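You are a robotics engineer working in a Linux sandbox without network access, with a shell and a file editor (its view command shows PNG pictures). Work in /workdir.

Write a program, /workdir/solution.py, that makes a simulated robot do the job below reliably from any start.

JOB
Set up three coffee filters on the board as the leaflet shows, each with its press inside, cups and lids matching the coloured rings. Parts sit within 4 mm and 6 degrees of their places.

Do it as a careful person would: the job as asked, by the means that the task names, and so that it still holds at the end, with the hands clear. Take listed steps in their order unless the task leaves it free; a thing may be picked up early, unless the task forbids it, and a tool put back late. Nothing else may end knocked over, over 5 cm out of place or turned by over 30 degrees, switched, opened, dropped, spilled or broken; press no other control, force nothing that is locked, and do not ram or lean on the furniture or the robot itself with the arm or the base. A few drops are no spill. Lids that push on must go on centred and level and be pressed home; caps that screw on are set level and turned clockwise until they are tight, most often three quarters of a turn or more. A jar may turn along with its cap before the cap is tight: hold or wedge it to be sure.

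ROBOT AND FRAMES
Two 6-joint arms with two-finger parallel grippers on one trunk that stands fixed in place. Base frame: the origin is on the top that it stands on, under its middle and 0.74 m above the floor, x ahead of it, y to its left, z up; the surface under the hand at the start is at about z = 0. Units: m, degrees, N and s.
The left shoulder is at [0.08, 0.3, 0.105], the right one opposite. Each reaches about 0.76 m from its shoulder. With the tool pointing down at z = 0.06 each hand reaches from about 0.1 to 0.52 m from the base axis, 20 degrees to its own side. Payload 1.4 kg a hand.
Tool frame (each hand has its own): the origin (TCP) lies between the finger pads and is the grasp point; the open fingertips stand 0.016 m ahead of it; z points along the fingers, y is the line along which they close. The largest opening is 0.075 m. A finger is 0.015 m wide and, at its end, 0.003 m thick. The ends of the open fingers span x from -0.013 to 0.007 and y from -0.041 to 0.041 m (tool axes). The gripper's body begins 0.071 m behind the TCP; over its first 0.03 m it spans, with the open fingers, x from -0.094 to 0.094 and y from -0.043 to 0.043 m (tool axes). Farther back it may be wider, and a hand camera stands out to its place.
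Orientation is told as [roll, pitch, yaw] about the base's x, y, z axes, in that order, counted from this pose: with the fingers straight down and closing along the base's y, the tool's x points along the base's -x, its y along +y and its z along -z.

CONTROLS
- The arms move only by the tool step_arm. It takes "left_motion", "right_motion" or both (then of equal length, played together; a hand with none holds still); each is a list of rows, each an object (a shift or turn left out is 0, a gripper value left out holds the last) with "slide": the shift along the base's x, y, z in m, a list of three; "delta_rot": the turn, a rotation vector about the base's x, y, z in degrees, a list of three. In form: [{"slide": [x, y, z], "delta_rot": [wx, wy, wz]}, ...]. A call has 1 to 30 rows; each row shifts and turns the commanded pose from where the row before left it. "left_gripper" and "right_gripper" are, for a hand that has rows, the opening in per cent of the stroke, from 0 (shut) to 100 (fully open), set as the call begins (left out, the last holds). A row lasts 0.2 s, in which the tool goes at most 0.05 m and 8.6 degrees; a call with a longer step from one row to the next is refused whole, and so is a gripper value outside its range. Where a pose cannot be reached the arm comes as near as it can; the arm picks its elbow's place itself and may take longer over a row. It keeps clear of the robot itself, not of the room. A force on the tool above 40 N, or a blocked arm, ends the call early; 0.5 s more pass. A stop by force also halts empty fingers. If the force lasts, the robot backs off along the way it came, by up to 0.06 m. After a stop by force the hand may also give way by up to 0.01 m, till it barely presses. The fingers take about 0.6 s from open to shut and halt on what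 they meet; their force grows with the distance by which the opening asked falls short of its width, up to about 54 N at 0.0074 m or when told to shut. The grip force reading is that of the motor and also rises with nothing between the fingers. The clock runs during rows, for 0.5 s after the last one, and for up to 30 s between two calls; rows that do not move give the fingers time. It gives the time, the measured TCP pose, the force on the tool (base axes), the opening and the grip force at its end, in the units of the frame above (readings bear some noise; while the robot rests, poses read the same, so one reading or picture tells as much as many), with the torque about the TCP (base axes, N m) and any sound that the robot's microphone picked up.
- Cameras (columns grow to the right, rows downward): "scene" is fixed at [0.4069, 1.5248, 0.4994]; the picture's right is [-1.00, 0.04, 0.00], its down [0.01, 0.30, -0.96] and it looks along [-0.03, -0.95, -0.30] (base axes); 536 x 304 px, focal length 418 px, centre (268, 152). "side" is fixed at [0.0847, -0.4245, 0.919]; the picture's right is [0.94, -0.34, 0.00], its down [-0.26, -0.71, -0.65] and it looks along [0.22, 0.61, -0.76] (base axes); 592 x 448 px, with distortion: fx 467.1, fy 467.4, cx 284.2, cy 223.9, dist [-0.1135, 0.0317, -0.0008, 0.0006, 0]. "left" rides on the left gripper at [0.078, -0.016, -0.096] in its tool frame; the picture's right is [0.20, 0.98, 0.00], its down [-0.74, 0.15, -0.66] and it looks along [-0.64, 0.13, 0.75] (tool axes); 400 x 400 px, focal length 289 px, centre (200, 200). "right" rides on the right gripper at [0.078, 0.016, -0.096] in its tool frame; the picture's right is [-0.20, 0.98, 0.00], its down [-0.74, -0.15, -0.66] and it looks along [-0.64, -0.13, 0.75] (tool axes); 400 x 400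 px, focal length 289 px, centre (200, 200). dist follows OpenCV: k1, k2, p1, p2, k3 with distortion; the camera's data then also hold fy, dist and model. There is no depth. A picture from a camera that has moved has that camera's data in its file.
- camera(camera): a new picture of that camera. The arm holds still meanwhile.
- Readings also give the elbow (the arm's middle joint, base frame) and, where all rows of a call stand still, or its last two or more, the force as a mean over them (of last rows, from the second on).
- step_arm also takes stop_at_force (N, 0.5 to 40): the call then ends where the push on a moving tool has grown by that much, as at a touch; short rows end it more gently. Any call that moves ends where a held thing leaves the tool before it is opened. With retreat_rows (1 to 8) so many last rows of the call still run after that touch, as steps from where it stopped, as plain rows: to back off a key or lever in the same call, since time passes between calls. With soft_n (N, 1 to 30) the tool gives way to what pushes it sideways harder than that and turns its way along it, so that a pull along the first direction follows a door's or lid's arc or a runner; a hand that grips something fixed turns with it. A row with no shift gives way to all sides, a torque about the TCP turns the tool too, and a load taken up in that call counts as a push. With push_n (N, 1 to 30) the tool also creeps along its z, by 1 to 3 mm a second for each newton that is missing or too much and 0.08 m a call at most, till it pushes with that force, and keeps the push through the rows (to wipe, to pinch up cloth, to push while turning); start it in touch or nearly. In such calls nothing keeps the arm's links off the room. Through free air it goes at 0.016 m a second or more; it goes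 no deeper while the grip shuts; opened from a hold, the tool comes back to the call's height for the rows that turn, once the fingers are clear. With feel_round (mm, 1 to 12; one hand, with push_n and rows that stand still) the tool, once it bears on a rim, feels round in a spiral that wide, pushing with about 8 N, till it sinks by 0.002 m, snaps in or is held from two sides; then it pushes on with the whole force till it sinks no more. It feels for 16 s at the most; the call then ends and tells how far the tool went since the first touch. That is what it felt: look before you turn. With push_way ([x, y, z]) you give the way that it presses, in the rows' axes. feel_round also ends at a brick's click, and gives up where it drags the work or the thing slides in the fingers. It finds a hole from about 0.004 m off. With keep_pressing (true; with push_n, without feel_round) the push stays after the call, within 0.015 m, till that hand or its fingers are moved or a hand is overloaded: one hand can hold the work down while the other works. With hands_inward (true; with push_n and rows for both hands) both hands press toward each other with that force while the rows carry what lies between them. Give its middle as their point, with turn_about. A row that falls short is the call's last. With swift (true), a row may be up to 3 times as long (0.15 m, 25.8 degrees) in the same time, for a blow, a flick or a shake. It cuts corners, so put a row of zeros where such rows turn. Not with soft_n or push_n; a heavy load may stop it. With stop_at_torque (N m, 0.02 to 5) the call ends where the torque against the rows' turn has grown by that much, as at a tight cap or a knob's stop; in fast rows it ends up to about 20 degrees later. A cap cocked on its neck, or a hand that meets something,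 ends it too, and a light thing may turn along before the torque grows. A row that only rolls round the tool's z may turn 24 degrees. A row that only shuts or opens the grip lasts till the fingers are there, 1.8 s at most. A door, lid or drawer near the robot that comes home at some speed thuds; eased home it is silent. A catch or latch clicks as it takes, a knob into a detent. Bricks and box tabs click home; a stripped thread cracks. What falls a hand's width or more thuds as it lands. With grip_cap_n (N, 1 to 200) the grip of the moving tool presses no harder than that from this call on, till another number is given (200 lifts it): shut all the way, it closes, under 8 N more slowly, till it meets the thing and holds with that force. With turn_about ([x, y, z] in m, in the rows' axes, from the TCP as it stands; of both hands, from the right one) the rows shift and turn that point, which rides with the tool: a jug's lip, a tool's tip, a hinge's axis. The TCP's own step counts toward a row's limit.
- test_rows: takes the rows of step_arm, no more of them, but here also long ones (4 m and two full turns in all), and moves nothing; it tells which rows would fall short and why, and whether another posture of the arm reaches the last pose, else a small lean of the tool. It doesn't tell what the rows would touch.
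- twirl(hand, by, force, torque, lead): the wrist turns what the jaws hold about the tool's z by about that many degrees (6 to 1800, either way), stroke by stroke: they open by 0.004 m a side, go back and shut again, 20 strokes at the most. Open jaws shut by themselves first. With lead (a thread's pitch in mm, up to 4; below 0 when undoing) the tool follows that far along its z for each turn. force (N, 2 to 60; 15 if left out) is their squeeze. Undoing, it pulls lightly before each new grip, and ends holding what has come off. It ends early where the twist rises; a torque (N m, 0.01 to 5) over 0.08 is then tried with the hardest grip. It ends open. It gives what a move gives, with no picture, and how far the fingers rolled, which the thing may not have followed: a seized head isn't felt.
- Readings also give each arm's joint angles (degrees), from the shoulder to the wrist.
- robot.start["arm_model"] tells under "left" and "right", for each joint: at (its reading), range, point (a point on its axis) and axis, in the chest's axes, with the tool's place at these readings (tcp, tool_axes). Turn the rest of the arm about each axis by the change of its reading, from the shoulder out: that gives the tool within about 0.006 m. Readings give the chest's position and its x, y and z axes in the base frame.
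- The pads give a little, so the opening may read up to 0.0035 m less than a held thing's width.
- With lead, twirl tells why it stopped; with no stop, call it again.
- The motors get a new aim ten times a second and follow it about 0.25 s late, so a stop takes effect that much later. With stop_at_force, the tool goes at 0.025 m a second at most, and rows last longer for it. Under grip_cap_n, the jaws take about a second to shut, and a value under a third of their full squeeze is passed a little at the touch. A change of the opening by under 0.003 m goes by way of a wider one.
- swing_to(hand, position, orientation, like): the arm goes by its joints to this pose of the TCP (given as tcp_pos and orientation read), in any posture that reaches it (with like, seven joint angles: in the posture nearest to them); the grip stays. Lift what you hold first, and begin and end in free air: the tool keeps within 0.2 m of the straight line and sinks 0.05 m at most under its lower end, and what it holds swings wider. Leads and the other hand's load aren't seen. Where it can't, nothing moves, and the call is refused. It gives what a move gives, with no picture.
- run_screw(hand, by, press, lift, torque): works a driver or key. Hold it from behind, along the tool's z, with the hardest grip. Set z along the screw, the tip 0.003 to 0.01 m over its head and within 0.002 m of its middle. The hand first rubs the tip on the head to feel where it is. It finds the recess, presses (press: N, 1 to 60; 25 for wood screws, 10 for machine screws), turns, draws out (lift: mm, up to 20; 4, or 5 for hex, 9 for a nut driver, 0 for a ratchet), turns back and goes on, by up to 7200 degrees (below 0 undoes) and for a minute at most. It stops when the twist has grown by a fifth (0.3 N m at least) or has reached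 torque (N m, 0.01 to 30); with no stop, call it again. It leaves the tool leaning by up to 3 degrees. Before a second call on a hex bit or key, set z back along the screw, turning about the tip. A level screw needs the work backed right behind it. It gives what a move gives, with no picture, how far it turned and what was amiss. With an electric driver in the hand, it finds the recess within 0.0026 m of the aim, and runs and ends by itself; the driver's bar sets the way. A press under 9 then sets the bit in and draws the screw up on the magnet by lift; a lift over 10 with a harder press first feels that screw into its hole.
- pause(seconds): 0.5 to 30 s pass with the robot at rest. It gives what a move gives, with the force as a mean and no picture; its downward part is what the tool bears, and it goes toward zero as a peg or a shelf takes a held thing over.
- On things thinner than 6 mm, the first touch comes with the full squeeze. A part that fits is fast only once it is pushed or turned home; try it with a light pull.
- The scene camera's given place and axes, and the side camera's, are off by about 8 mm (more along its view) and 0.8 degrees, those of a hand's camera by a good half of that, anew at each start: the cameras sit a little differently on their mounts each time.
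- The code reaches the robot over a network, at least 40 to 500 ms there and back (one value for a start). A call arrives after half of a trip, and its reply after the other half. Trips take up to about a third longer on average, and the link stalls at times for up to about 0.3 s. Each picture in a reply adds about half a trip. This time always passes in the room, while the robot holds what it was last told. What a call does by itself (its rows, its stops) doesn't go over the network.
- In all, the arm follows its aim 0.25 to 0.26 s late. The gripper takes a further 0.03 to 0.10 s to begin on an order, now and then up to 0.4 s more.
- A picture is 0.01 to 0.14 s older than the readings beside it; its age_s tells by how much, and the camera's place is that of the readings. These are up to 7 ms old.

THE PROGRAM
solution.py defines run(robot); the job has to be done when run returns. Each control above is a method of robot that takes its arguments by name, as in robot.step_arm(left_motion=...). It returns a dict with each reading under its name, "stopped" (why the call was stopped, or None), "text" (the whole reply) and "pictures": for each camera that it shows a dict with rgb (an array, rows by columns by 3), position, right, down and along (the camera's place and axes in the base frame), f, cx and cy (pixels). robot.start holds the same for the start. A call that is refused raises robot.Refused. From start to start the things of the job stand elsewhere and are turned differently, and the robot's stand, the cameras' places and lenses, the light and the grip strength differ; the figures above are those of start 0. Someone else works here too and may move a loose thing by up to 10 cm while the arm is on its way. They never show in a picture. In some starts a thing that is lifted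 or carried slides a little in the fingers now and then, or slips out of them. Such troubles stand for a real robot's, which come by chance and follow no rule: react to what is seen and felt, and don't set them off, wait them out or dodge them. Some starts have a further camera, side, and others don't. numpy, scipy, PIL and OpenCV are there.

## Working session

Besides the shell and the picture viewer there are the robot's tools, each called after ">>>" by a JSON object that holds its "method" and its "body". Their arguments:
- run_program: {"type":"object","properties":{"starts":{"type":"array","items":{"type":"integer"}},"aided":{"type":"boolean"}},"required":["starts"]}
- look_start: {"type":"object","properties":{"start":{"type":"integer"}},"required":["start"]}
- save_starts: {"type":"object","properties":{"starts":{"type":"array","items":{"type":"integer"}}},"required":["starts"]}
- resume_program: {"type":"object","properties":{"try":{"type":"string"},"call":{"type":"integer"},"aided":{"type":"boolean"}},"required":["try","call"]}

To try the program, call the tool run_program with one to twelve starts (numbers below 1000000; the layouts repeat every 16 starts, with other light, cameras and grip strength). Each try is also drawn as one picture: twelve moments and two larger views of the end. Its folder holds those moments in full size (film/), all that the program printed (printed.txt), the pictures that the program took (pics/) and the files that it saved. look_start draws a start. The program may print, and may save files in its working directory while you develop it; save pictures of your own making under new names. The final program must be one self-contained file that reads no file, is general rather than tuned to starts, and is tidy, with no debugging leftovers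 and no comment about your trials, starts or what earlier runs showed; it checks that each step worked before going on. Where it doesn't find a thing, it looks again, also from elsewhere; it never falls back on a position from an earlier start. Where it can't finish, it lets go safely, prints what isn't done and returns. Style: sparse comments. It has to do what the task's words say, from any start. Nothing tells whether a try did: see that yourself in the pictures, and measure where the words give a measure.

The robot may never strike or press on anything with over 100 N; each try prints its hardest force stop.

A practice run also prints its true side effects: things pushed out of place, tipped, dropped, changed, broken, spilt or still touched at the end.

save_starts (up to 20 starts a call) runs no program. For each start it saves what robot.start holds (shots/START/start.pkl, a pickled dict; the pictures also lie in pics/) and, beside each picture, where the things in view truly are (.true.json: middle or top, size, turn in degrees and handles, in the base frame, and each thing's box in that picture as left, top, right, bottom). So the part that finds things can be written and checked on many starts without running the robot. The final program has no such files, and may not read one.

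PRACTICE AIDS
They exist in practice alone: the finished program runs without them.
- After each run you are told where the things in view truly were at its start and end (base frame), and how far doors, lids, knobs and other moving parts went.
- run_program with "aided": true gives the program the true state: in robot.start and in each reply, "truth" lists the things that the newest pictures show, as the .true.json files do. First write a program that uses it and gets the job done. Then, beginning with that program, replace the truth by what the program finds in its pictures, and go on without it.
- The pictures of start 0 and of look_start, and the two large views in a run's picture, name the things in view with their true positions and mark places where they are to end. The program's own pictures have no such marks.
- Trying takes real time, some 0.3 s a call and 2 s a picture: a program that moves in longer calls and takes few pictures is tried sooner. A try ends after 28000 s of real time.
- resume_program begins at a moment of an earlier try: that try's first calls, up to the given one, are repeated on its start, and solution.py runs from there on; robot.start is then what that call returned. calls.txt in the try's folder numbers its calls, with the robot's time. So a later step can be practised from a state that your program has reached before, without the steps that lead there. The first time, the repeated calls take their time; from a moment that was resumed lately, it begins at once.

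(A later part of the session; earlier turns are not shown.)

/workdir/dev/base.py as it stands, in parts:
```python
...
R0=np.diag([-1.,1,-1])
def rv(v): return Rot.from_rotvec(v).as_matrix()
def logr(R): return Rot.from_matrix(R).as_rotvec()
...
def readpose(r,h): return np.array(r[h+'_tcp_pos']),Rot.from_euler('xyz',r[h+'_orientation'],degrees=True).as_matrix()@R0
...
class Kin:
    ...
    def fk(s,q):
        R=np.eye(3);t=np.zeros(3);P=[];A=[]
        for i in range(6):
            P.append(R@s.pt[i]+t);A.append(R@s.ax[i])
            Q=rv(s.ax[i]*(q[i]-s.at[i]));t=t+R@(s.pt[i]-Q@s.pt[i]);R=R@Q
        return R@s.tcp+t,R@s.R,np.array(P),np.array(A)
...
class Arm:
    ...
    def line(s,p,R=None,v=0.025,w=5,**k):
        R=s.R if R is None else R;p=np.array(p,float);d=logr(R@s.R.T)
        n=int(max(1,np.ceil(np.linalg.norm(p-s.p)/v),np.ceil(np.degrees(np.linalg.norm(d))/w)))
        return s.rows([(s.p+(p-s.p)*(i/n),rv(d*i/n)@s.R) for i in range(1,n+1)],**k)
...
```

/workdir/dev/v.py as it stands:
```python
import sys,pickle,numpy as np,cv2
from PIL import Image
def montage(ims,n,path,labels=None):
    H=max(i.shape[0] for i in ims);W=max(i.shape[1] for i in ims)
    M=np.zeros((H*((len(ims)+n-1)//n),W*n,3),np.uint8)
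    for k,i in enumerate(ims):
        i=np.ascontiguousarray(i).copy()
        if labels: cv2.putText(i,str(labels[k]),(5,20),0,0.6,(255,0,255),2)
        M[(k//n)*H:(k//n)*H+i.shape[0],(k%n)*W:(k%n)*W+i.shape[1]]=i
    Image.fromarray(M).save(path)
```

View /workdir/view/a.png

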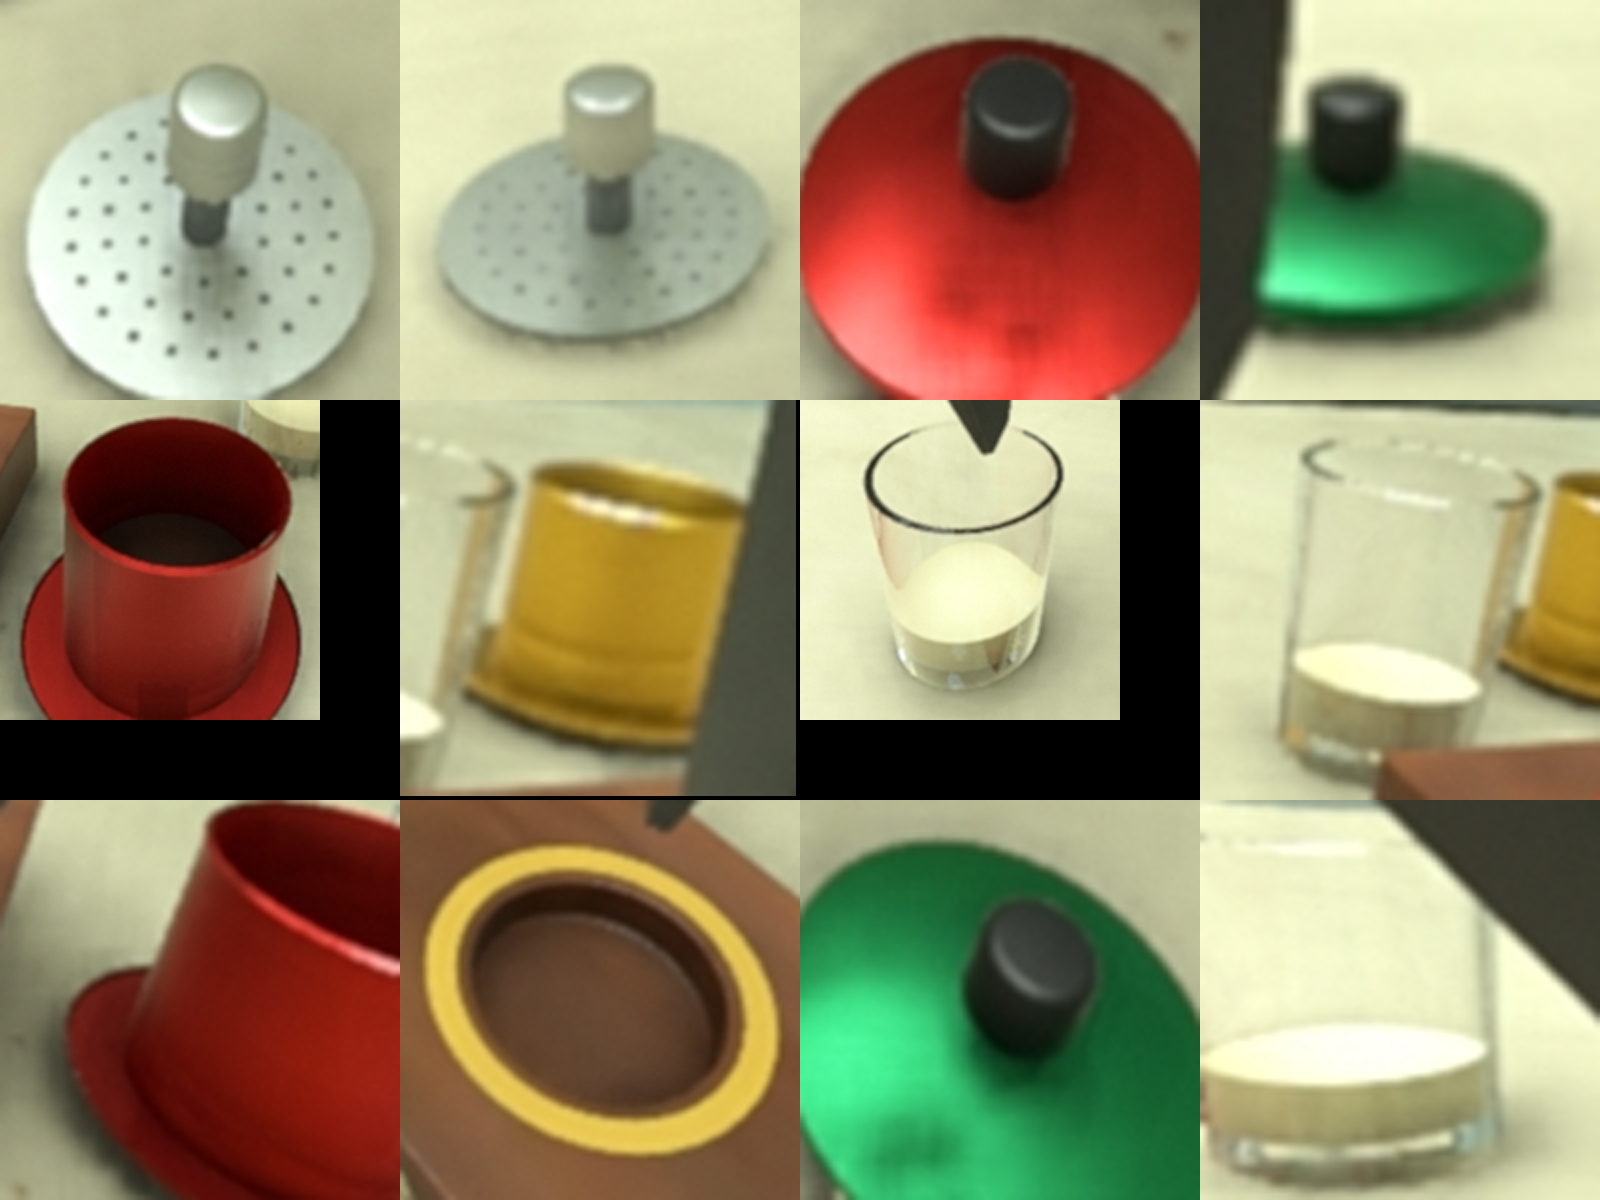

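```bash
cd /workdir; cat > dev/fit0.py <<'E'
import sys;sys.path.insert(0,'dev')
from v import *
from base import *
from scipy.ndimage import map_coordinates,label,binary_dilation
SH={'glass':dict(c=[[0.0285,0.075],[0.024,0.022]],t=['line','step'],prof=None),
 'cup':dict(c=[[0.039,0.006],[0.028,0.058]],t=['step','step'],prof=([0,0.0049,0.005,0.007,0.0071,0.058],[0.024,0.024,0.038,0.038,0.026,0.0265])),
 'lid':dict(c=[[0.030,0.005]],t=['step'],prof=([0.005,0.009,0.013,0.0145,0.028],[0.028,0.022,0.012,0.007,0.007])),
 'press':dict(c=[[0.0245,0.002]],t=['step'],prof=([0.003,0.015,0.016,0.028],[0.004,0.004,0.0065,0.0065])),
 'ring':dict(c=[[0.039,0.031],[0.031,0.031]],t=['step','step'],prof=None)}
def things(truth,sp=0.1):
    out=[]
    for t in truth:
        n=t['name'];c=np.array(t['centre']);k=n.split()[-1]
        if k in SH: out.append((k,np.array([c[0],c[1],t['foot_top_z'][0]]),n))
        if k=='board':
            u=np.array([np.cos(np.radians(t['yaw'])),np.sin(np.radians(t['yaw'])),0])
            for i in(-1,0,1): out.append(('ring',np.r_[c[:2],0]+u*sp*i,'ring%d'%i))
    return out
class View:
    def __init__(s,p):
        s.rgb=p['rgb'];s.im=cv2.GaussianBlur(p['rgb'].astype(np.float32),(0,0),0.6)
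        s.c0=np.array(p['position']);s.R0=Rot.from_matrix(np.array([p['right'],p['down'],p['along']]).T).as_matrix();s.f=p['f'];s.pp=np.array([p['cx'],p['cy']])-0.5
        s.c,s.R=s.c0.copy(),s.R0.copy()
        g=s.im.max(2);sat=g-s.im.min(2);d=(g<105)&(sat<22)
        d=cv2.morphologyEx(d.astype(np.uint8),cv2.MORPH_OPEN,np.ones((3,3)));l,n=label(d);m=np.isin(l,[x for x in np.unique(l[-1]) if x])
        s.mask=binary_dilation(m,iterations=4)
    def proj(s,X):
        Y=(X-s.c)@s.R;return Y[...,:2]/np.maximum(Y[...,2:],1e-3)*s.f+s.pp,Y
    def samp(s,uv): return cv2.remap(s.im,uv[...,0].astype(np.float32),uv[...,1].astype(np.float32),cv2.INTER_CUBIC,borderMode=cv2.BORDER_REPLICATE)
def visible(v,X,T):
    ok=np.ones(len(X),bool);d=v.c-X;d/=np.linalg.norm(d,axis=1)[:,None]
    P=X[:,None]+d[:,None]*np.arange(0.002,0.16,0.002)[None,:,None]
    for k,p,_ in T:
        pr=SH[k]['prof']
        if pr is None: continue
        Q=P-p;ok&=~(np.hypot(Q[...,0],Q[...,1])<np.interp(Q[...,2],*pr,left=0,right=0)).any(1)
    return ok
def samples(v,T,n=48):
    a=np.arange(n)*2*np.pi/n;U=np.c_[np.cos(a),np.sin(a),0*a];out=[]
    for j,(k,p,_) in enumerate(T):
        if np.linalg.norm(p-v.c)>0.65: continue
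        for i,(r,z) in enumerate(SH[k]['c']):
            X=p+U*r+[0,0,z];uv,Y=v.proj(X);t=v.proj(X+1e-4*np.cross([0,0,1],U))[0]-uv;t/=np.linalg.norm(t,axis=1)[:,None]+1e-12
            ok=(Y[:,2]>0.03)&(uv>3).all(1)&(uv<396).all(1)
            ii=np.clip(uv.round().astype(int),0,399);ok&=~v.mask[ii[:,1],ii[:,0]]
            if ok.any(): ok[ok]=visible(v,X[ok],T)
            if ok.any(): out.append(dict(j=j,k=k,i=i,X=X[ok],U=U[ok],uv=uv[ok],n=np.c_[t[ok,1],-t[ok,0]],Y=Y[ok],t=SH[k]['t'][i]))
    return out
def measure(v,s,w):
    o=np.arange(-w-2,w+2.01,0.5);I=v.samp(s['uv'][:,None]+s['n'][:,None]*o[None,:,None])
    if s['t']=='step': g=np.linalg.norm(I[:,2:]-I[:,:-2],axis=2)[:,3:-3]
    else: m=I.mean(2);g=np.maximum(0,np.minimum(m[:,8:],m[:,:-8])-m[:,4:-4])
    o=o[4:-4];sc=g*np.exp(-0.5*(o/w)**2);pk=(g[:,1:-1]>=g[:,2:])&(g[:,1:-1]>g[:,:-2]);b=np.argmax(sc[:,1:-1]*pk,1)+1;r=np.arange(len(g))
    a0,a1,a2=g[r,b-1],g[r,b],g[r,b+1];d=o[b]+0.25*(a0-a2)/np.minimum(a0-2*a1+a2,-1e-6)
    return d,np.clip((a1-4)/12,0,1)*pk[r,b-1]
def jac(v,s):
    Y=s['Y'];n=s['n'];G=np.c_[n,-(n*Y[:,:2]).sum(1)/Y[:,2]]*(v.f/Y[:,2:]);Gw=G@v.R.T
    return Gw,np.c_[-Gw,np.cross(Gw,s['X']-v.c)]
def coarse(v,T):
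    S=samples(v,T);
    if not S: return
    gx=cv2.Sobel(v.im,-1,1,0)/8;gy=cv2.Sobel(v.im,-1,0,1)/8;gx[v.mask]=0;gy[v.mask]=0
    xx,xy,yy=[cv2.GaussianBlur(a.sum(2),(0,0),1.5) for a in(gx*gx,gx*gy,gy*gy)];tr=xx+yy+30
    A,B=(xx-yy)/tr,2*xy/tr
    X=np.vstack([s['X'] for s in S]);N=np.vstack([s['n'] for s in S]);c2=N[:,0]**2-N[:,1]**2;s2=2*N[:,0]*N[:,1];best=(-1,)
    sh=np.stack(np.meshgrid(np.arange(-30,31,2),np.arange(-30,31,2)),-1).reshape(-1,2);R=v.R;c=v.c
    for roll in(-6,-4,-2,0,2,4,6):
      for dz in(-0.012,-0.006,0,0.006,0.012):
        v.R=R@rv([0,0,np.radians(roll)]);v.c=c+R[:,2]*dz;uv=np.clip((v.proj(X)[0][None]+sh[:,None]).round().astype(int),0,399)
        sc=(A[uv[...,1],uv[...,0]]*c2+B[uv[...,1],uv[...,0]]*s2).mean(1);i=sc.argmax()
        if sc[i]>best[0]: best=(sc[i],v.R@rv([sh[i,1]/v.f*0.9,-sh[i,0]/v.f*0.9,0]),v.c)
    v.R,v.c=best[1:];return best[0]
def refine(v,T,ws=(6,6,4,4,3,2,2,2)):
    for w in ws:
        S=samples(v,T)
        if not S: return 0,0
        M=[measure(v,s,w) for s in S];d=np.concatenate([m[0] for m in M]);wt=np.concatenate([m[1] for m in M]);Jm=np.vstack([jac(v,s)[1] for s in S])
        P=np.diag([1/0.01**2]*3+[1/0.06**2]*3);e0=np.r_[v.c-v.c0,logr(v.R@v.R0.T)];x=np.zeros(6)
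        for it in range(5):
            r=d-Jm@x;W=wt/(1+(r/(0.25*w))**2);H=Jm.T@(W[:,None]*Jm)+P;x=np.linalg.solve(H,Jm.T@(W*d)-P@e0)
        v.c=v.c+x[:3];v.R=rv(x[3:])@v.R
    v.H=H
    return len(d),np.mean((np.abs(r)<0.7)&(wt>0))
def draw(v,T,f=1):
    im=cv2.resize(v.rgb,None,fx=f,fy=f,interpolation=cv2.INTER_CUBIC)
    for s in samples(v,T):
        for u in s['uv']: cv2.circle(im,tuple(((u+0.5)*f-0.5).round().astype(int).tolist()),0 if f==1 else 1,(0,0,255),-1)
    return im
def bundle(V,Ts,free,w=2):
    idx={k:i for i,k in enumerate(free)};n=len(free);H=np.eye(n)*1/0.01**2;b=np.zeros(n)
    for v,T in zip(V,Ts):
        rows=[];ds=[];ws=[]
        for s in samples(v,T):
            d,wt=measure(v,s,w);Gw,Jc=jac(v,s);A=np.zeros((len(d),n))
            for key,col in(((s['k'],s['i'],0),(Gw*s['U']).sum(1)),((s['k'],s['i'],1),Gw[:,2]),((id(T),s['j'],0),Gw[:,0]),((id(T),s['j'],1),Gw[:,1])):
                if key in idx: A[:,idx[key]]=col
            rows.append(np.c_[Jc,A]);ds.append(d);ws.append(wt/(1+(d/0.6)**2))
        if not rows: continue
        A=np.vstack(rows);d=np.concatenate(ds);W=np.concatenate(ws);HH=A.T@(W[:,None]*A);bb=A.T@(W*d);HH[:6,:6]+=np.diag([1/0.01**2]*3+[1/0.06**2]*3)
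        K=np.linalg.solve(HH[:6,:6],HH[:6,6:]);H+=HH[6:,6:]-HH[6:,:6]@K;b+=bb[6:]-K.T@bb[:6]
    return H,b,idx
if __name__=='__main__':
    L=pickle.load(open('runs/004_start0/log.pkl','rb'));T=things(L[0][2]['truth'],0.105);V=[]
    for i,(n,k,r) in enumerate(L):
        if n=='camera' and 'left' in r['pictures'] and i<78:
            v=View(r['pictures']['left']);v.i=i;v.rd=L[i-1][2];sc=coarse(v,T);print(i,round(sc,2),refine(v,T),((v.c-v.c0)*1000).round(1),np.degrees(logr(v.R@v.R0.T)).round(1));V.append(v)
    montage([draw(v,T) for v in V[::2][:16]],4,'view/a.png',[v.i for v in V[::2]])
    pickle.dump([(v.i,v.c,v.R) for v in V],open('dev/p4.pkl','wb'))
E
time python3 dev/fit0.py
```

```text
3 0.82 (611, np.float64(0.5859247135842881)) [-4.6 15.8  6.4] [-2.8 -1.1  1.1]
5 0.85 (529, np.float64(0.5897920604914934)) [-2.1  8.6  6.4] [-1.8 -0.8  1.8]
7 0.81 (362, np.float64(0.5248618784530387)) [-15.3  -2.8   7.1] [-0.9 -1.6  1.4]
9 0.87 (504, np.float64(0.5972222222222222)) [ 4.6 -1.6  3.7] [-0.9  1.1  1. ]
11 0.89 (412, np.float64(0.5825242718446602)) [1.5 2.4 5. ] [-0.9  1.3  1.2]
13 0.84 (395, np.float64(0.7037974683544304)) [ 9.  -2.4  2.8] [-0.5  2.2  1.2]
15 0.84 (600, np.float64(0.645)) [-3.   6.1  3.1] [-2.   0.   1.3]
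17 0.83 (732, np.float64(0.5300546448087432)) [-5.3  8.6  2.9] [-2.1 -1.2  1.2]
20 0.79 (198, np.float64(0.8686868686868687)) [-8.4  6.1 -5.6] [-1.5 -2.2  1.7]
22 0.8 (657, np.float64(0.5418569254185692)) [-8.5  4.1 -5.1] [-1.8 -1.5  1.8]
24 0.8 (685, np.float64(0.48905109489051096)) [ 0.2 12.7 -3.9] [-2.8  0.6  1.8]
26 0.85 (538, np.float64(0.5185873605947955)) [-11.8  17.1  -3.9] [-3.1 -0.5  2. ]
35 0.8 (421, np.float64(0.47268408551068886)) [-6.2 -4.4 24.2] [-3.5  1.7  1.8]
37 0.8 (374, np.float64(0.446524064171123)) [-6.6 -3.2 24.9] [-3.8  1.7  1.6]
42 0.77 (302, np.float64(0.5496688741721855)) [-5.7 -7.6 -1.5] [-0.2  0.7  2.6]
44 0.78 (285, np.float64(0.4456140350877193)) [-0.9  1.4 -2.6] [-2.2  2.3  2. ]
46 0.75 (210, np.float64(0.5476190476190477)) [-5.8 -3.1 -2.7] [-1.6  1.3  1.4]
48 0.7 (212, np.float64(0.46226415094339623)) [-4.8 -2.1 -2.1] [-1.8  1.5  1.2]
51 0.82 (334, np.float64(0.5449101796407185)) [-6.3 -2.  -5.2] [-2.3 -0.7  1.9]
53 0.81 (256, np.float64(0.55859375)) [-5.1 -1.4 -4.2] [-2.1 -0.   1.5]
55 0.73 (400, np.float64(0.4725)) [-5.2  0.1 -7.7] [-3.5 -0.4  0.8]
57 0.7 (378, np.float64(0.4894179894179894)) [-5.   0.5 -7.3] [-3.5 -0.4  0.5]
60 0.72 (422, np.float64(0.47393364928909953)) [-1.2 -6.4 -6.1] [-1.  -1.7  2.3]
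62 0.71 (328, np.float64(0.5121951219512195)) [-1.6 -5.5 -5.7] [-1.3 -1.8  2.3]
64 0.68 (478, np.float64(0.4456066945606695)) [-0.7 -5.5 -5.4] [-1.7 -1.7  1.3]
66 0.63 (419, np.float64(0.45823389021479716)) [-0.5 -4.4 -3.6] [-2.  -1.5  1.2]
69 0.83 (373, np.float64(0.45308310991957107)) [-3.7 13.8  7.4] [-4.8 -0.2  1.1]
71 0.78 (405, np.float64(0.41728395061728396)) [-3.6  5.4 -3.2] [-3.9 -1.2  1.3]
73 0.77 (267, np.float64(0.4794007490636704)) [-5.7 -6.9  6.1] [-2.4  0.1  1. ]
75 0.76 (291, np.float64(0.41237113402061853)) [-3.   2.7  4.3] [-3.1  0.   0. ]
real	0m28.714s
user	0m27.328s
sys	0m1.404s
```

View /workdir/view/a.png

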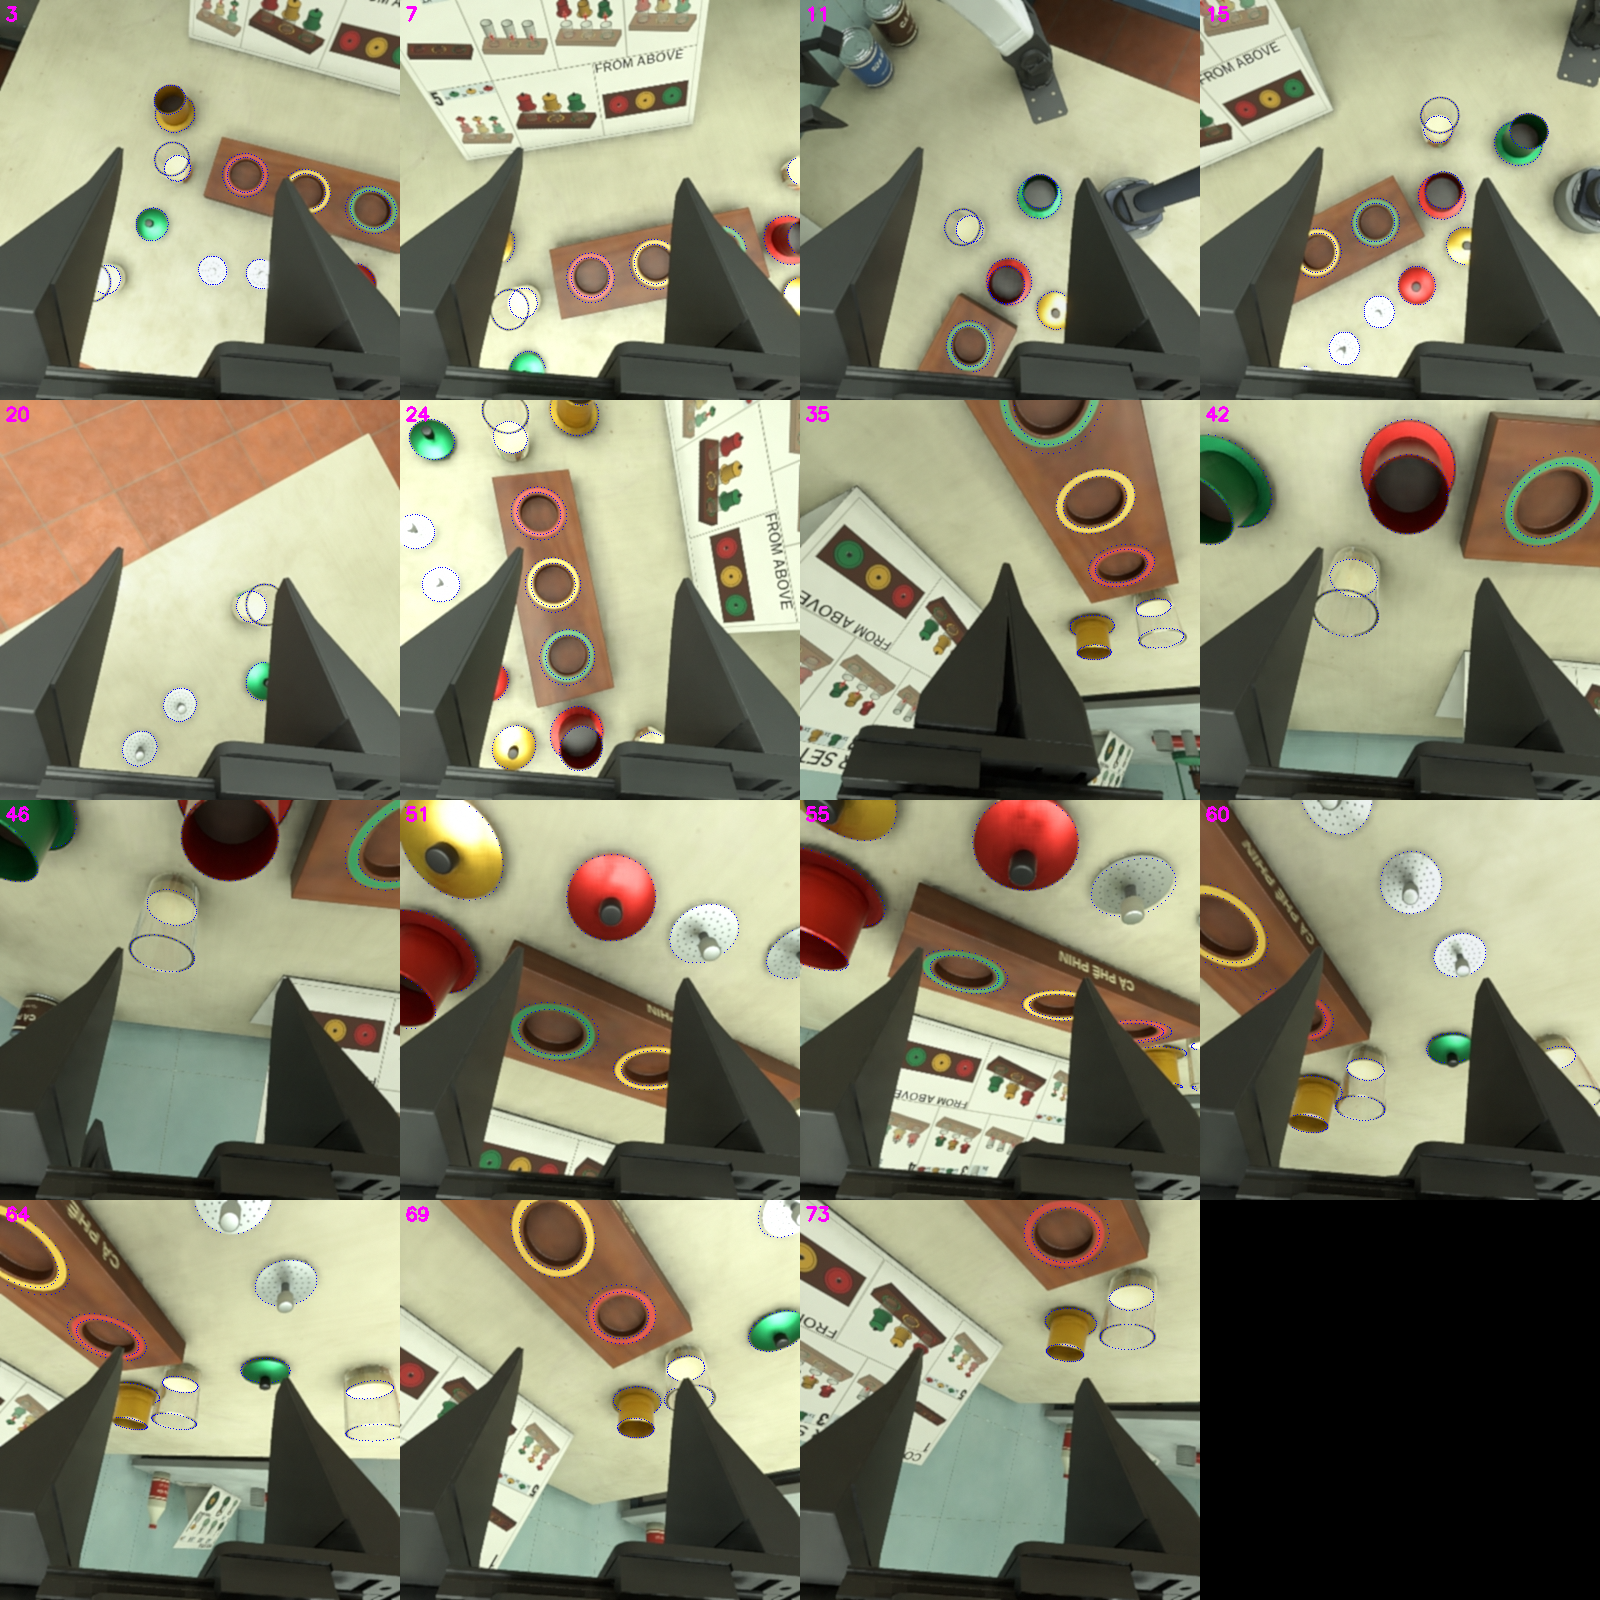

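```bash
cd /workdir; cat > dev/t3.py <<'E'
import sys;sys.path.insert(0,'dev')
from fit0 import *
L=pickle.load(open('runs/004_start0/log.pkl','rb'));T=things(L[0][2]['truth'],0.105);V=[]
T0=[p.copy() for _,p,_ in T]
for i,c,R in pickle.load(open('dev/p4.pkl','rb')):
    v=View(L[i][2]['pictures']['left']);v.i=i;v.c,v.R=c,R;V.append(v)
SH['ring']['c']=[[0.0365,0.031],[0.029,0.031]]
free=[(k,i,a) for k in SH for i in range(len(SH[k]['c'])) for a in(0,1) if (k,i,a)!=('cup',1,1)]+[(id(T),j,a) for j in range(len(T)) for a in(0,1)]
for it in range(8):
    for v in V: refine(v,T,(3,2,2) if it<3 else (2,))
    H,b,idx=bundle(V,[T]*len(V),free,3 if it<3 else 2)
    for k,i in idx.items():
        if k[0]==id(T):
            s=0.003 if T[k[1]][0]=='ring' else 0.0001
            H[i,i]+=1/s**2;b[i]-=(T[k[1]][1][k[2]]-T0[k[1]][k[2]])/s**2
    x=np.linalg.solve(H,b)
    for k,i in idx.items():
        if k[0]==id(T): T[k[1]][1][k[2]]+=x[i]
        else: SH[k[0]]['c'][k[1]][k[2]]+=x[i]
print({k:(np.array(SH[k]['c'])*1000).round(2).tolist() for k in SH})
for t,p in zip(T,T0): print(t[2],((t[1]-p)*1000).round(1),end='; ')
for v in V: print(v.i,refine(v,T,(2,)),((v.c-v.c0)*1000).round(1),np.degrees(logr(v.R@v.R0.T)).round(1))
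pickle.dump(([(v.i,v.c,v.R,v.H) for v in V],T,SH),open('dev/p4b.pkl','wb'))
# (r,z) evidence maps
ims=[]
for k in SH:
    rs=np.arange(0.001,0.045,0.0003);zs=np.arange(0.085,-0.005,-0.0003);acc=np.zeros((len(zs),len(rs)));cnt=acc*0+1e-6
    for v in V:
        gx=cv2.Sobel(v.im,-1,1,0,ksize=1)/2;gy=cv2.Sobel(v.im,-1,0,1,ksize=1)/2
        for kk,p,_ in T:
            if kk!=k or np.linalg.norm(p-v.c)>0.33: continue
            for a in np.arange(24)*np.pi/12:
                U=np.array([np.cos(a),np.sin(a),0]);X=p+rs[None,:,None]*U+zs[:,None,None]*np.array([0,0,1.])
                uv,Y=v.proj(X);t=v.proj(X+1e-4*np.cross([0,0,1],U))[0]-uv;t/=np.linalg.norm(t,axis=2,keepdims=True)
                ii=np.clip(uv.round().astype(int),0,399);ok=(uv>2).all(2)&(uv<397).all(2)&~v.mask[ii[...,1],ii[...,0]]&(Y[...,2]>0.03)
                u32=uv.astype(np.float32);a1=cv2.remap(gx,u32[...,0],u32[...,1],1);a2=cv2.remap(gy,u32[...,0],u32[...,1],1)
                gn=np.linalg.norm(a1*t[...,1:]-a2*t[...,:1],axis=2);gt=np.linalg.norm(a1*t[...,:1]+a2*t[...,1:],axis=2)
                acc+=ok*np.sqrt(np.maximum(gn-2*gt,0));cnt+=ok
    m=acc/cnt;m=cv2.applyColorMap((m/m.max()*255).astype(np.uint8),cv2.COLORMAP_TURBO)[...,::-1];m=cv2.resize(m,None,fx=2.4,fy=2.4)
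    for z in range(0,90,10): cv2.line(m,(0,int((85-z)*8)),(m.shape[1],int((85-z)*8)),(255,255,255),1);cv2.putText(m,str(z),(2,int((85-z)*8)-2),0,0.5,(255,255,255))
    for r in range(10,50,10): cv2.line(m,(int((r-1)*8),0),(int((r-1)*8),m.shape[0]),(255,255,255),1)
    ims.append(m)
montage(ims,5,'view/a.png',list(SH))
E
time python3 dev/t3.py
```

```text
{'glass': [[28.02, 74.04], [23.48, 21.89]], 'cup': [[39.07, 8.44], [27.26, 58.0]], 'lid': [[29.61, 7.67]], 'press': [[24.38, 2.64]], 'ring': [[36.25, 31.11], [29.32, 31.04]]}
milk glass [ 0.1 -0.1  0. ]; red filter cup [0.1 0.1 0. ]; filter press [0.1 0.  0. ]; red filter lid [-0.  -0.1  0. ]; milk glass [-0.1 -0.   0. ]; gold filter cup [0.  0.2 0. ]; filter press [-0.1 -0.1  0. ]; gold filter lid [-0.1  0.1  0. ]; milk glass [ 0.1 -0.1  0. ]; green filter cup [ 0.1 -0.   0. ]; filter press [-0.1 -0.   0. ]; green filter lid [-0.   0.1  0. ]; ring-1 [ 0.3 -0.4  0. ]; ring0 [ 0.2 -0.4  0. ]; ring1 [ 0.2 -0.5  0. ]; 3 (610, np.float64(0.9)) [-4.1  7.8  3.9] [-1.9 -1.1  1.2]
5 (523, np.float64(0.8833652007648184)) [-5.5 10.4  3.9] [-2.  -1.2  1.5]
7 (363, np.float64(0.8154269972451791)) [-0.8  9.7  3.5] [-2.1  0.   1.5]
9 (509, np.float64(0.8722986247544204)) [2.4 1.6 2.5] [-1.2  0.9  1.4]
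11 (415, np.float64(0.8072289156626506)) [ 3.1 -0.3  1.5] [-0.6  1.5  1.5]
13 (398, np.float64(0.8291457286432161)) [ 1.4 -3.9  1.7] [-0.3  1.3  1.5]
15 (602, np.float64(0.9136212624584718)) [-1.   3.7  2.5] [-1.7  0.3  1.3]
17 (735, np.float64(0.8965986394557823)) [-3.   7.9  3.1] [-2.1 -0.9  1.2]
20 (196, np.float64(0.9438775510204082)) [-7.9  8.3 -6.8] [-1.8 -2.2  1.6]
22 (663, np.float64(0.8868778280542986)) [-8.6  6.8 -4.6] [-2.2 -1.4  1.7]
24 (682, np.float64(0.8328445747800587)) [-4.6  5.8 -4.5] [-2.   0.1  1.7]
26 (540, np.float64(0.95)) [-3.9  5.9 -5.6] [-1.6  0.7  1.8]
35 (418, np.float64(0.8421052631578947)) [-1.8 -4.2 -1.3] [-2.1 -0.   1.9]
37 (367, np.float64(0.8446866485013624)) [-1.6 -4.7 -1.4] [-2.  -0.   1.9]
42 (301, np.float64(0.7973421926910299)) [-5.9 -2.8 -4.2] [-1.4  0.6  2.5]
44 (294, np.float64(0.7517006802721088)) [-5.4 -3.5 -3.3] [-0.9  0.9  2.5]
46 (215, np.float64(0.7069767441860465)) [-7.  -3.6 -2.3] [-1.2  1.2  1.6]
48 (212, np.float64(0.6084905660377359)) [-6.6 -3.4 -1.5] [-1.1  1.3  1.6]
51 (342, np.float64(0.9736842105263158)) [-3.4 -4.8 -2.8] [-1.8 -0.   2.4]
53 (263, np.float64(0.9201520912547528)) [-3.8 -4.8 -2.9] [-1.6  0.1  2.3]
55 (405, np.float64(0.8691358024691358)) [-3.4 -4.4 -1.9] [-2.1  0.5  1.4]
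57 (390, np.float64(0.8692307692307693)) [-3.7 -4.3 -1.5] [-2.1  0.5  1.3]
60 (426, np.float64(0.7887323943661971)) [-0.5 -3.8 -2.8] [-1.7 -1.3  2.1]
62 (331, np.float64(0.770392749244713)) [ 0.1 -3.6 -2.8] [-1.8 -1.2  2.1]
64 (487, np.float64(0.7207392197125256)) [-0.1 -4.1 -1.5] [-2.3 -1.2  1.3]
66 (426, np.float64(0.6830985915492958)) [ 0.1 -4.  -1.4] [-2.2 -1.2  1.3]
69 (376, np.float64(0.9069148936170213)) [-2.1 -3.4 -1.7] [-2.2 -0.7  2. ]
71 (413, np.float64(0.8910411622276029)) [-1.8 -4.8 -1.8] [-2.1 -0.6  1.8]
73 (270, np.float64(0.7851851851851852)) [-2.5 -4.1 -1.6] [-2.3 -0.5  0.8]
75 (298, np.float64(0.7583892617449665)) [-2.2 -4.2 -1. ] [-2.3 -0.5  0.8]
real	1m12.381s
user	1m16.986s
sys	0m0.736s
```

View /workdir/view/a.png

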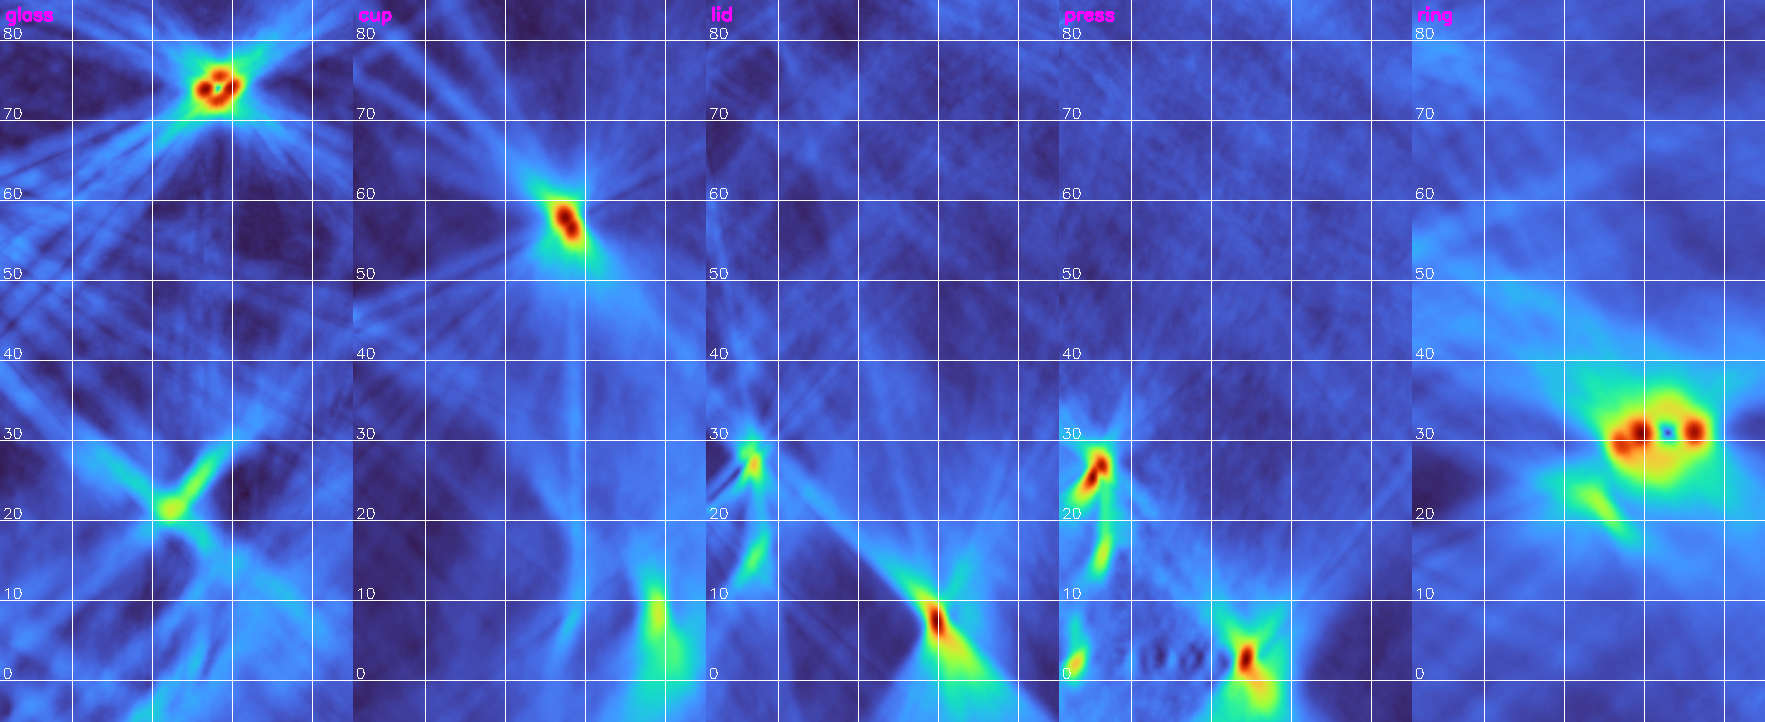

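```bash
cd /workdir; cat > dev/t4.py <<'E'
import sys;sys.path.insert(0,'dev')
from fit0 import *
np.set_printoptions(precision=2,suppress=True,linewidth=200)
L=pickle.load(open('runs/004_start0/log.pkl','rb'));PV,T,S=pickle.load(open('dev/p4b.pkl','rb'));k=Kin(L[0][2],'left')
rows=[];qprev=None
for i,c,R,H in PV:
    v=View(L[i][2]['pictures']['left']);rd=L[i-1][2];q=np.radians(rd['left_joint angles'])[J];p,Rt,P,A=k.fk(q)
    pr,Rr=readpose(rd,'left')
    j=i-2
    while L[j][0] not in('step_arm','start'): j-=1
    dq=q-np.radians(L[j][2]['left_joint angles'])[J]
    Jc=np.vstack([np.cross(A,v.c0-P).T,A.T]);M=np.zeros((6,6));M[:3,:3]=v.R0;M[3:,3:]=v.R0
    ms=[(P[1]+P[2])/2,(P[2]+P[3])/2,P[3],P[4],(P[5]+p)/2];m=[1.2,1,0.45,0.4,0.7]
    tau=np.array([sum(m[b]*np.cross(ms[b]-P[a],[0,0,-9.81])@A[a] for b in range(5) if b+1>=a) for a in range(6)])
    rows.append((i,np.r_[c-v.c0,logr(R@v.R0.T)],H,Jc,M,tau,np.sign(dq),q))
    if i in(3,20,42,66): print(i,(p-pr)*1000,Rr.T@(v.c0-pr)*1000,tau)
def fit(name,cols,show=False):
    As=[cols(r) for r in rows];n=As[0][0].shape[1];Hh=np.diag(1/As[0][1]**2);b=np.zeros(n);Ws=[]
    for r,(A,_) in zip(rows,As):
        W=np.linalg.inv(np.linalg.inv(r[2])*1+np.diag([0.0003**2]*3+[0.001**2]*3));Ws.append(W);Hh+=A.T@W@A;b+=A.T@W@r[1]
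    x=np.linalg.solve(Hh,b);E=np.array([r[1]-A@x for r,(A,_) in zip(rows,As)])
    print(name,'chi',np.mean([e@W@e for e,W in zip(E,Ws)]).round(1),'rms',E[12:,:3].std(0)*1000,np.degrees(E[12:,3:].std(0)));print(' q',np.degrees(x[:6]),'cam',x[6:9]*1000,np.degrees(x[9:12]),np.degrees(x[12:]))
    if show:
        for r,e in zip(rows,E): print(r[0],e[:3]*1000,np.degrees(e[3:]),r[5])
s0=[0.03]*6+[0.004]*3+[0.008]*3
fit('off',lambda r:(np.c_[r[3],r[4]],np.array(s0)))
fit('sag',lambda r:(np.c_[r[3],r[4],r[3]*r[5]],np.array(s0+[0.01]*6)),True)
fit('sag+sgn',lambda r:(np.c_[r[3],r[4],r[3]*r[5],r[3]*np.tanh(r[5]/0.1)],np.array(s0+[0.01]*12)))
fit('sag+dir',lambda r:(np.c_[r[3],r[4],r[3]*r[5],r[3]*r[6]],np.array(s0+[0.01]*12)))
fit('sag+gain',lambda r:(np.c_[r[3],r[4],r[3]*r[5],r[3]*(r[7]-k.at)],np.array(s0+[0.01]*12)))
E
python3 dev/t4.py
python3 - <<'E'
import pickle,numpy as np,sys
sys.path.insert(0,'/workdir/dev')
from base import *
np.set_printoptions(precision=2,suppress=True,linewidth=200)
for s in range(6):
    d=pickle.load(open(f'/workdir/shots/{s}/start.pkl','rb'))
    for h in('left','right'):
        p,R=readpose(d,h);c=d['pictures'][h];print(s,h,R.T@(c['position']-p)*1000,R.T@c['along']*100,R.T@c['right']*100,c['f'],c['cx'],c['rgb'].shape)
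E
```

```text
3 [-0.37  0.28  0.4 ] [ 77.73 -16.84 -97.7 ] [ 0.    4.08  4.72  0.85  0.46 -0.04]
20 [-0.17 -0.21  0.27] [ 79.26 -16.68 -96.21] [ 0.    4.41  5.13  0.56 -0.56  0.  ]
0 left [ 78.53 -15.14 -97.14] [-64.38  13.19  75.38] [20.02 97.98 -0.03] 289.3 200.0 (400, 400, 3)
0 right [ 78.16  17.14 -96.44] [-64.4  -13.47  75.31] [-20.46  97.89   0.  ] 289.3 200.0 (400, 400, 3)
1 left [ 78.59 -15.24 -97.23] [-64.32  13.42  75.38] [20.21 97.94 -0.18] 289.3 200.0 (400, 400, 3)
1 right [ 78.    16.51 -96.57] [-64.32 -13.15  75.44] [-20.2   97.94  -0.16] 289.3 200.0 (400, 400, 3)
2 left [ 78.09 -16.87 -96.93] [-64.23  13.3   75.48] [20.25 97.94  0.  ] 289.3 200.0 (400, 400, 3)
2 right [ 78.52  15.7  -96.43] [-64.26 -13.3   75.47] [-20.23  97.93   0.04] 289.3 200.0 (400, 400, 3)
3 left [ 78.17 -17.17 -96.7 ] [-64.34  13.4   75.37] [20.35 97.91 -0.04] 289.3 200.0 (400, 400, 3)
3 right [ 78.5   15.55 -96.4 ] [-64.36 -13.17  75.4 ] [-20.19  97.94  -0.11] 289.3 200.0 (400, 400, 3)
4 left [ 78.16 -15.51 -96.8 ] [-64.4   13.14  75.36] [20.08 97.97  0.07] 289.3 200.0 (400, 400, 3)
4 right [ 77.44  16.54 -96.35] [-64.37 -13.47  75.34] [-20.46  97.88   0.02] 289.3 200.0 (400, 400, 3)
5 left [ 76.5  -14.6  -94.02] [-64.36  13.44  75.35] [20.28 97.92 -0.13] 289.3 200.0 (400, 400, 3)
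5 right [ 78.46  16.92 -96.08] [-64.37 -13.18  75.38] [-20.26  97.93  -0.19] 289.3 200.0 (400, 400, 3)Traceback (most recent call last):
  File "/workdir/dev/t4.py", line 7, in <module>
    v=View(L[i][2]['pictures']['left']);rd=L[i-1][2];q=np.radians(rd['left_joint angles'])[J];p,Rt,P,A=k.fk(q)
                                                                  ~~^^^^^^^^^^^^^^^^^^^^^
KeyError: 'left_joint angles'
```

```bash
cd /workdir; python3 - <<'E'
s=open('dev/t4.py').read()
s=s.replace("rd=L[i-1][2];","i0=i-1-(L[i-1][0]=='camera');rd=L[i0][2];").replace("j=i-2","j=i0-1").replace("if i in(3,20,42,66): print(i,(p-pr)*1000,Rr.T@(v.c0-pr)*1000,tau)","if i in(3,9,20,24,42,51,66,75): print(i,(p-pr)*1000,Rr.T@(v.c0-pr)*1000,(v.c0-pr-Rr@np.array([.078,-.016,-.096]))*1000,tau)")
open('dev/t4.py','w').write(s)
E
python3 dev/t4.py
```

```text
3 [-0.37  0.28  0.4 ] [ 77.73 -16.84 -97.7 ] [-0.83  1.29  1.15] [ 0.    4.08  4.72  0.85  0.46 -0.04]
9 [-0.11 -0.16  0.48] [ 78.35 -15.28 -98.13] [-1.13  1.38  1.42] [ 0.    4.05  4.71  0.86  0.46 -0.04]
20 [-0.17 -0.21  0.27] [ 79.26 -16.68 -96.21] [-0.74  0.65  1.06] [ 0.    4.41  5.13  0.56 -0.56  0.  ]
24 [0.04 0.08 0.02] [ 78.87 -17.34 -96.85] [-0.57  1.22  1.2 ] [ 0.    4.42  5.14  0.57 -0.56  0.  ]
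42 [ 0.13 -0.05  0.24] [ 79.05 -15.92 -97.34] [-0.55  0.92  1.33] [ 0.    7.05  5.01  0.01 -0.    0.  ]
51 [ 0.04 -0.2  -0.2 ] [ 79.23 -15.85 -97.01] [-1.01  0.74  0.99] [ 0.    3.64  5.08  0.03 -0.    0.  ]
66 [-0.17 -0.24 -0.28] [ 78.2  -15.24 -97.22] [-0.8   0.64  1.03] [ 0.    2.91  5.68  0.62 -0.    0.  ]
75 [-0.06 -0.13 -0.22] [ 78.55 -15.33 -97.11] [-0.98  0.84  0.54] [ 0.    3.85  5.92  0.86  0.05 -0.01]
off chi 24.5 rms [0.87 1.04 1.08] [0.26 0.1  0.16]
 q [-0.43 -0.57  0.95 -0.9  -1.23  1.82] cam [-0.6   0.01 -0.82] [-0.06 -0.34 -0.29] []
sag chi 21.6 rms [1.   1.05 0.86] [0.26 0.16 0.16]
 q [-0.45 -0.97  1.04 -1.1  -1.23  1.79] cam [-0.82  0.41 -0.89] [-0.01 -0.32 -0.3 ] [ 0.    0.07  0.01  0.2  -0.06 -0.73]
3 [-2.52  2.99  0.73] [-0.26 -0.42 -0.13] [ 0.    4.08  4.72  0.85  0.46 -0.04]
5 [-4.71  4.25  0.92] [-0.3  -0.63  0.17] [ 0.    6.77  4.79  0.83  0.47 -0.04]
7 [-3.24  3.87  0.52] [-0.35 -0.37  0.2 ] [ 0.    6.9   4.78  0.82  0.47 -0.04]
9 [-0.63 -2.44 -0.59] [ 0.27 -0.01  0.16] [ 0.    4.05  4.71  0.86  0.46 -0.04]
11 [-1.32 -2.75 -1.68] [ 0.32 -0.02  0.21] [ 0.    4.    4.7   0.85  0.46 -0.04]
13 [-1.98 -6.4  -0.81] [ 0.72 -0.05  0.17] [ 0.    1.39  4.77  0.82  0.47 -0.04]
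15 [-2.39 -0.29  0.04] [-0.04 -0.18 -0.04] [ 0.    1.35  4.78  0.83  0.47 -0.04]
17 [-1.81  3.8   0.72] [-0.45 -0.32 -0.14] [ 0.    1.32  4.79  0.83  0.47 -0.04]
20 [-0.26  7.73 -2.83] [-0.87 -0.24 -0.07] [ 0.    4.41  5.13  0.56 -0.56  0.  ]
22 [-2.7   1.87 -0.7 ] [-0.29 -0.35  0.03] [ 0.    4.43  5.14  0.58 -0.56  0.  ]
24 [-2.54 -1.58 -0.61] [ 0.16 -0.05  0.07] [ 0.    4.42  5.14  0.57 -0.56  0.  ]
26 [-4.36 -2.33 -1.32] [ 0.42 -0.31  0.12] [ 0.    1.77  5.18  0.54 -0.56 -0.  ]
35 [-1.99  0.26 -1.35] [ 0.04 -0.24  0.1 ] [ 0.    6.61  5.16  0.36 -0.02 -0.  ]
37 [-1.79 -0.23 -1.42] [ 0.09 -0.23  0.07] [ 0.    6.62  5.16  0.36 -0.02 -0.  ]
42 [-2.13 -0.21 -2.39] [ 0.03 -0.4   0.25] [ 0.    7.05  5.01  0.01 -0.    0.  ]
44 [-1.   -1.55 -1.34] [ 0.52 -0.13  0.21] [ 0.    6.23  5.04 -0.01 -0.    0.  ]
46 [-2.39 -1.91 -0.8 ] [ 0.55 -0.32  0.25] [ 0.    4.45  5.66  0.62  0.   -0.  ]
48 [-1.77 -2.04  0.01] [ 0.71 -0.25  0.25] [ 0.    4.42  5.68  0.64 -0.   -0.  ]
51 [ 0.24 -0.67 -0.35] [ 0.12 -0.13  0.16] [ 0.    3.64  5.08  0.03 -0.    0.  ]
53 [ 0.15 -0.69 -0.16] [0.23 0.1  0.01] [ 0.    2.89  4.88 -0.   -0.    0.  ]
55 [ 0.22 -0.07  0.74] [ 0.28  0.15 -0.04] [ 0.    1.1   5.68  0.62 -0.    0.  ]
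57 [-0.07  0.11  1.21] [ 0.29  0.15 -0.14] [ 0.    1.08  5.69  0.62 -0.    0.  ]
60 [-0.64  1.17 -0.67] [-0.18 -0.38 -0.13] [ 0.    5.4   5.06  0.    0.   -0.  ]
62 [ 0.47  1.63 -0.56] [-0.25 -0.18 -0.14] [ 0.    4.71  5.02 -0.    0.   -0.  ]
64 [0.34 1.17 0.44] [-0.15 -0.09 -0.14] [ 0.    2.95  5.66  0.62 -0.    0.  ]
66 [0.77 1.31 0.57] [-0.13 -0.06 -0.13] [ 0.    2.91  5.68  0.62 -0.    0.  ]
69 [-1.73  1.09 -0.44] [-0.12 -0.31  0.13] [ 0.    6.43  4.98  0.3  -0.    0.  ]
71 [-0.55 -0.11 -0.06] [-0.06 -0.17 -0.1 ] [ 0.    5.46  5.31  0.28 -0.    0.  ]
73 [-0.67  0.34 -0.63] [ 0.1  -0.22 -0.17] [ 0.    3.95  5.71  0.86  0.04 -0.01]
75 [0.02 0.22 0.14] [ 0.11 -0.21 -0.13] [ 0.    3.85  5.92  0.86  0.05 -0.01]
sag+sgn chi 20.9 rms [0.99 1.05 0.87] [0.28 0.17 0.16]
 q [-0.44 -0.85  1.01 -1.24 -1.23  1.75] cam [-0.92  0.75 -1.16] [-0.04 -0.29 -0.33] [ 0.    0.06  0.02 -0.13 -0.06 -0.05  0.   -0.09  0.11  0.24 -0.07 -0.38]
sag+dir chi 20.3 rms [1.05 1.03 0.88] [0.25 0.17 0.14]
 q [-0.45 -1.07  1.26 -1.14 -1.23  1.83] cam [-0.68  0.52 -1.02] [ 0.01 -0.36 -0.26] [ 0.    0.09 -0.04  0.26 -0.02 -0.77 -0.03 -0.04  0.06  0.04 -0.02 -0.  ]
sag+gain chi 20.7 rms [1.   0.96 0.95] [0.27 0.18 0.18]
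 q [-0.48 -1.72  1.43 -1.27 -1.22  1.75] cam [-0.87  0.82 -1.34] [ 0.06 -0.3  -0.33] [ 0.    0.16 -0.05  0.33  0.46 -0.46  0.08 -0.6   0.12  0.32  0.35 -0.  ]
```

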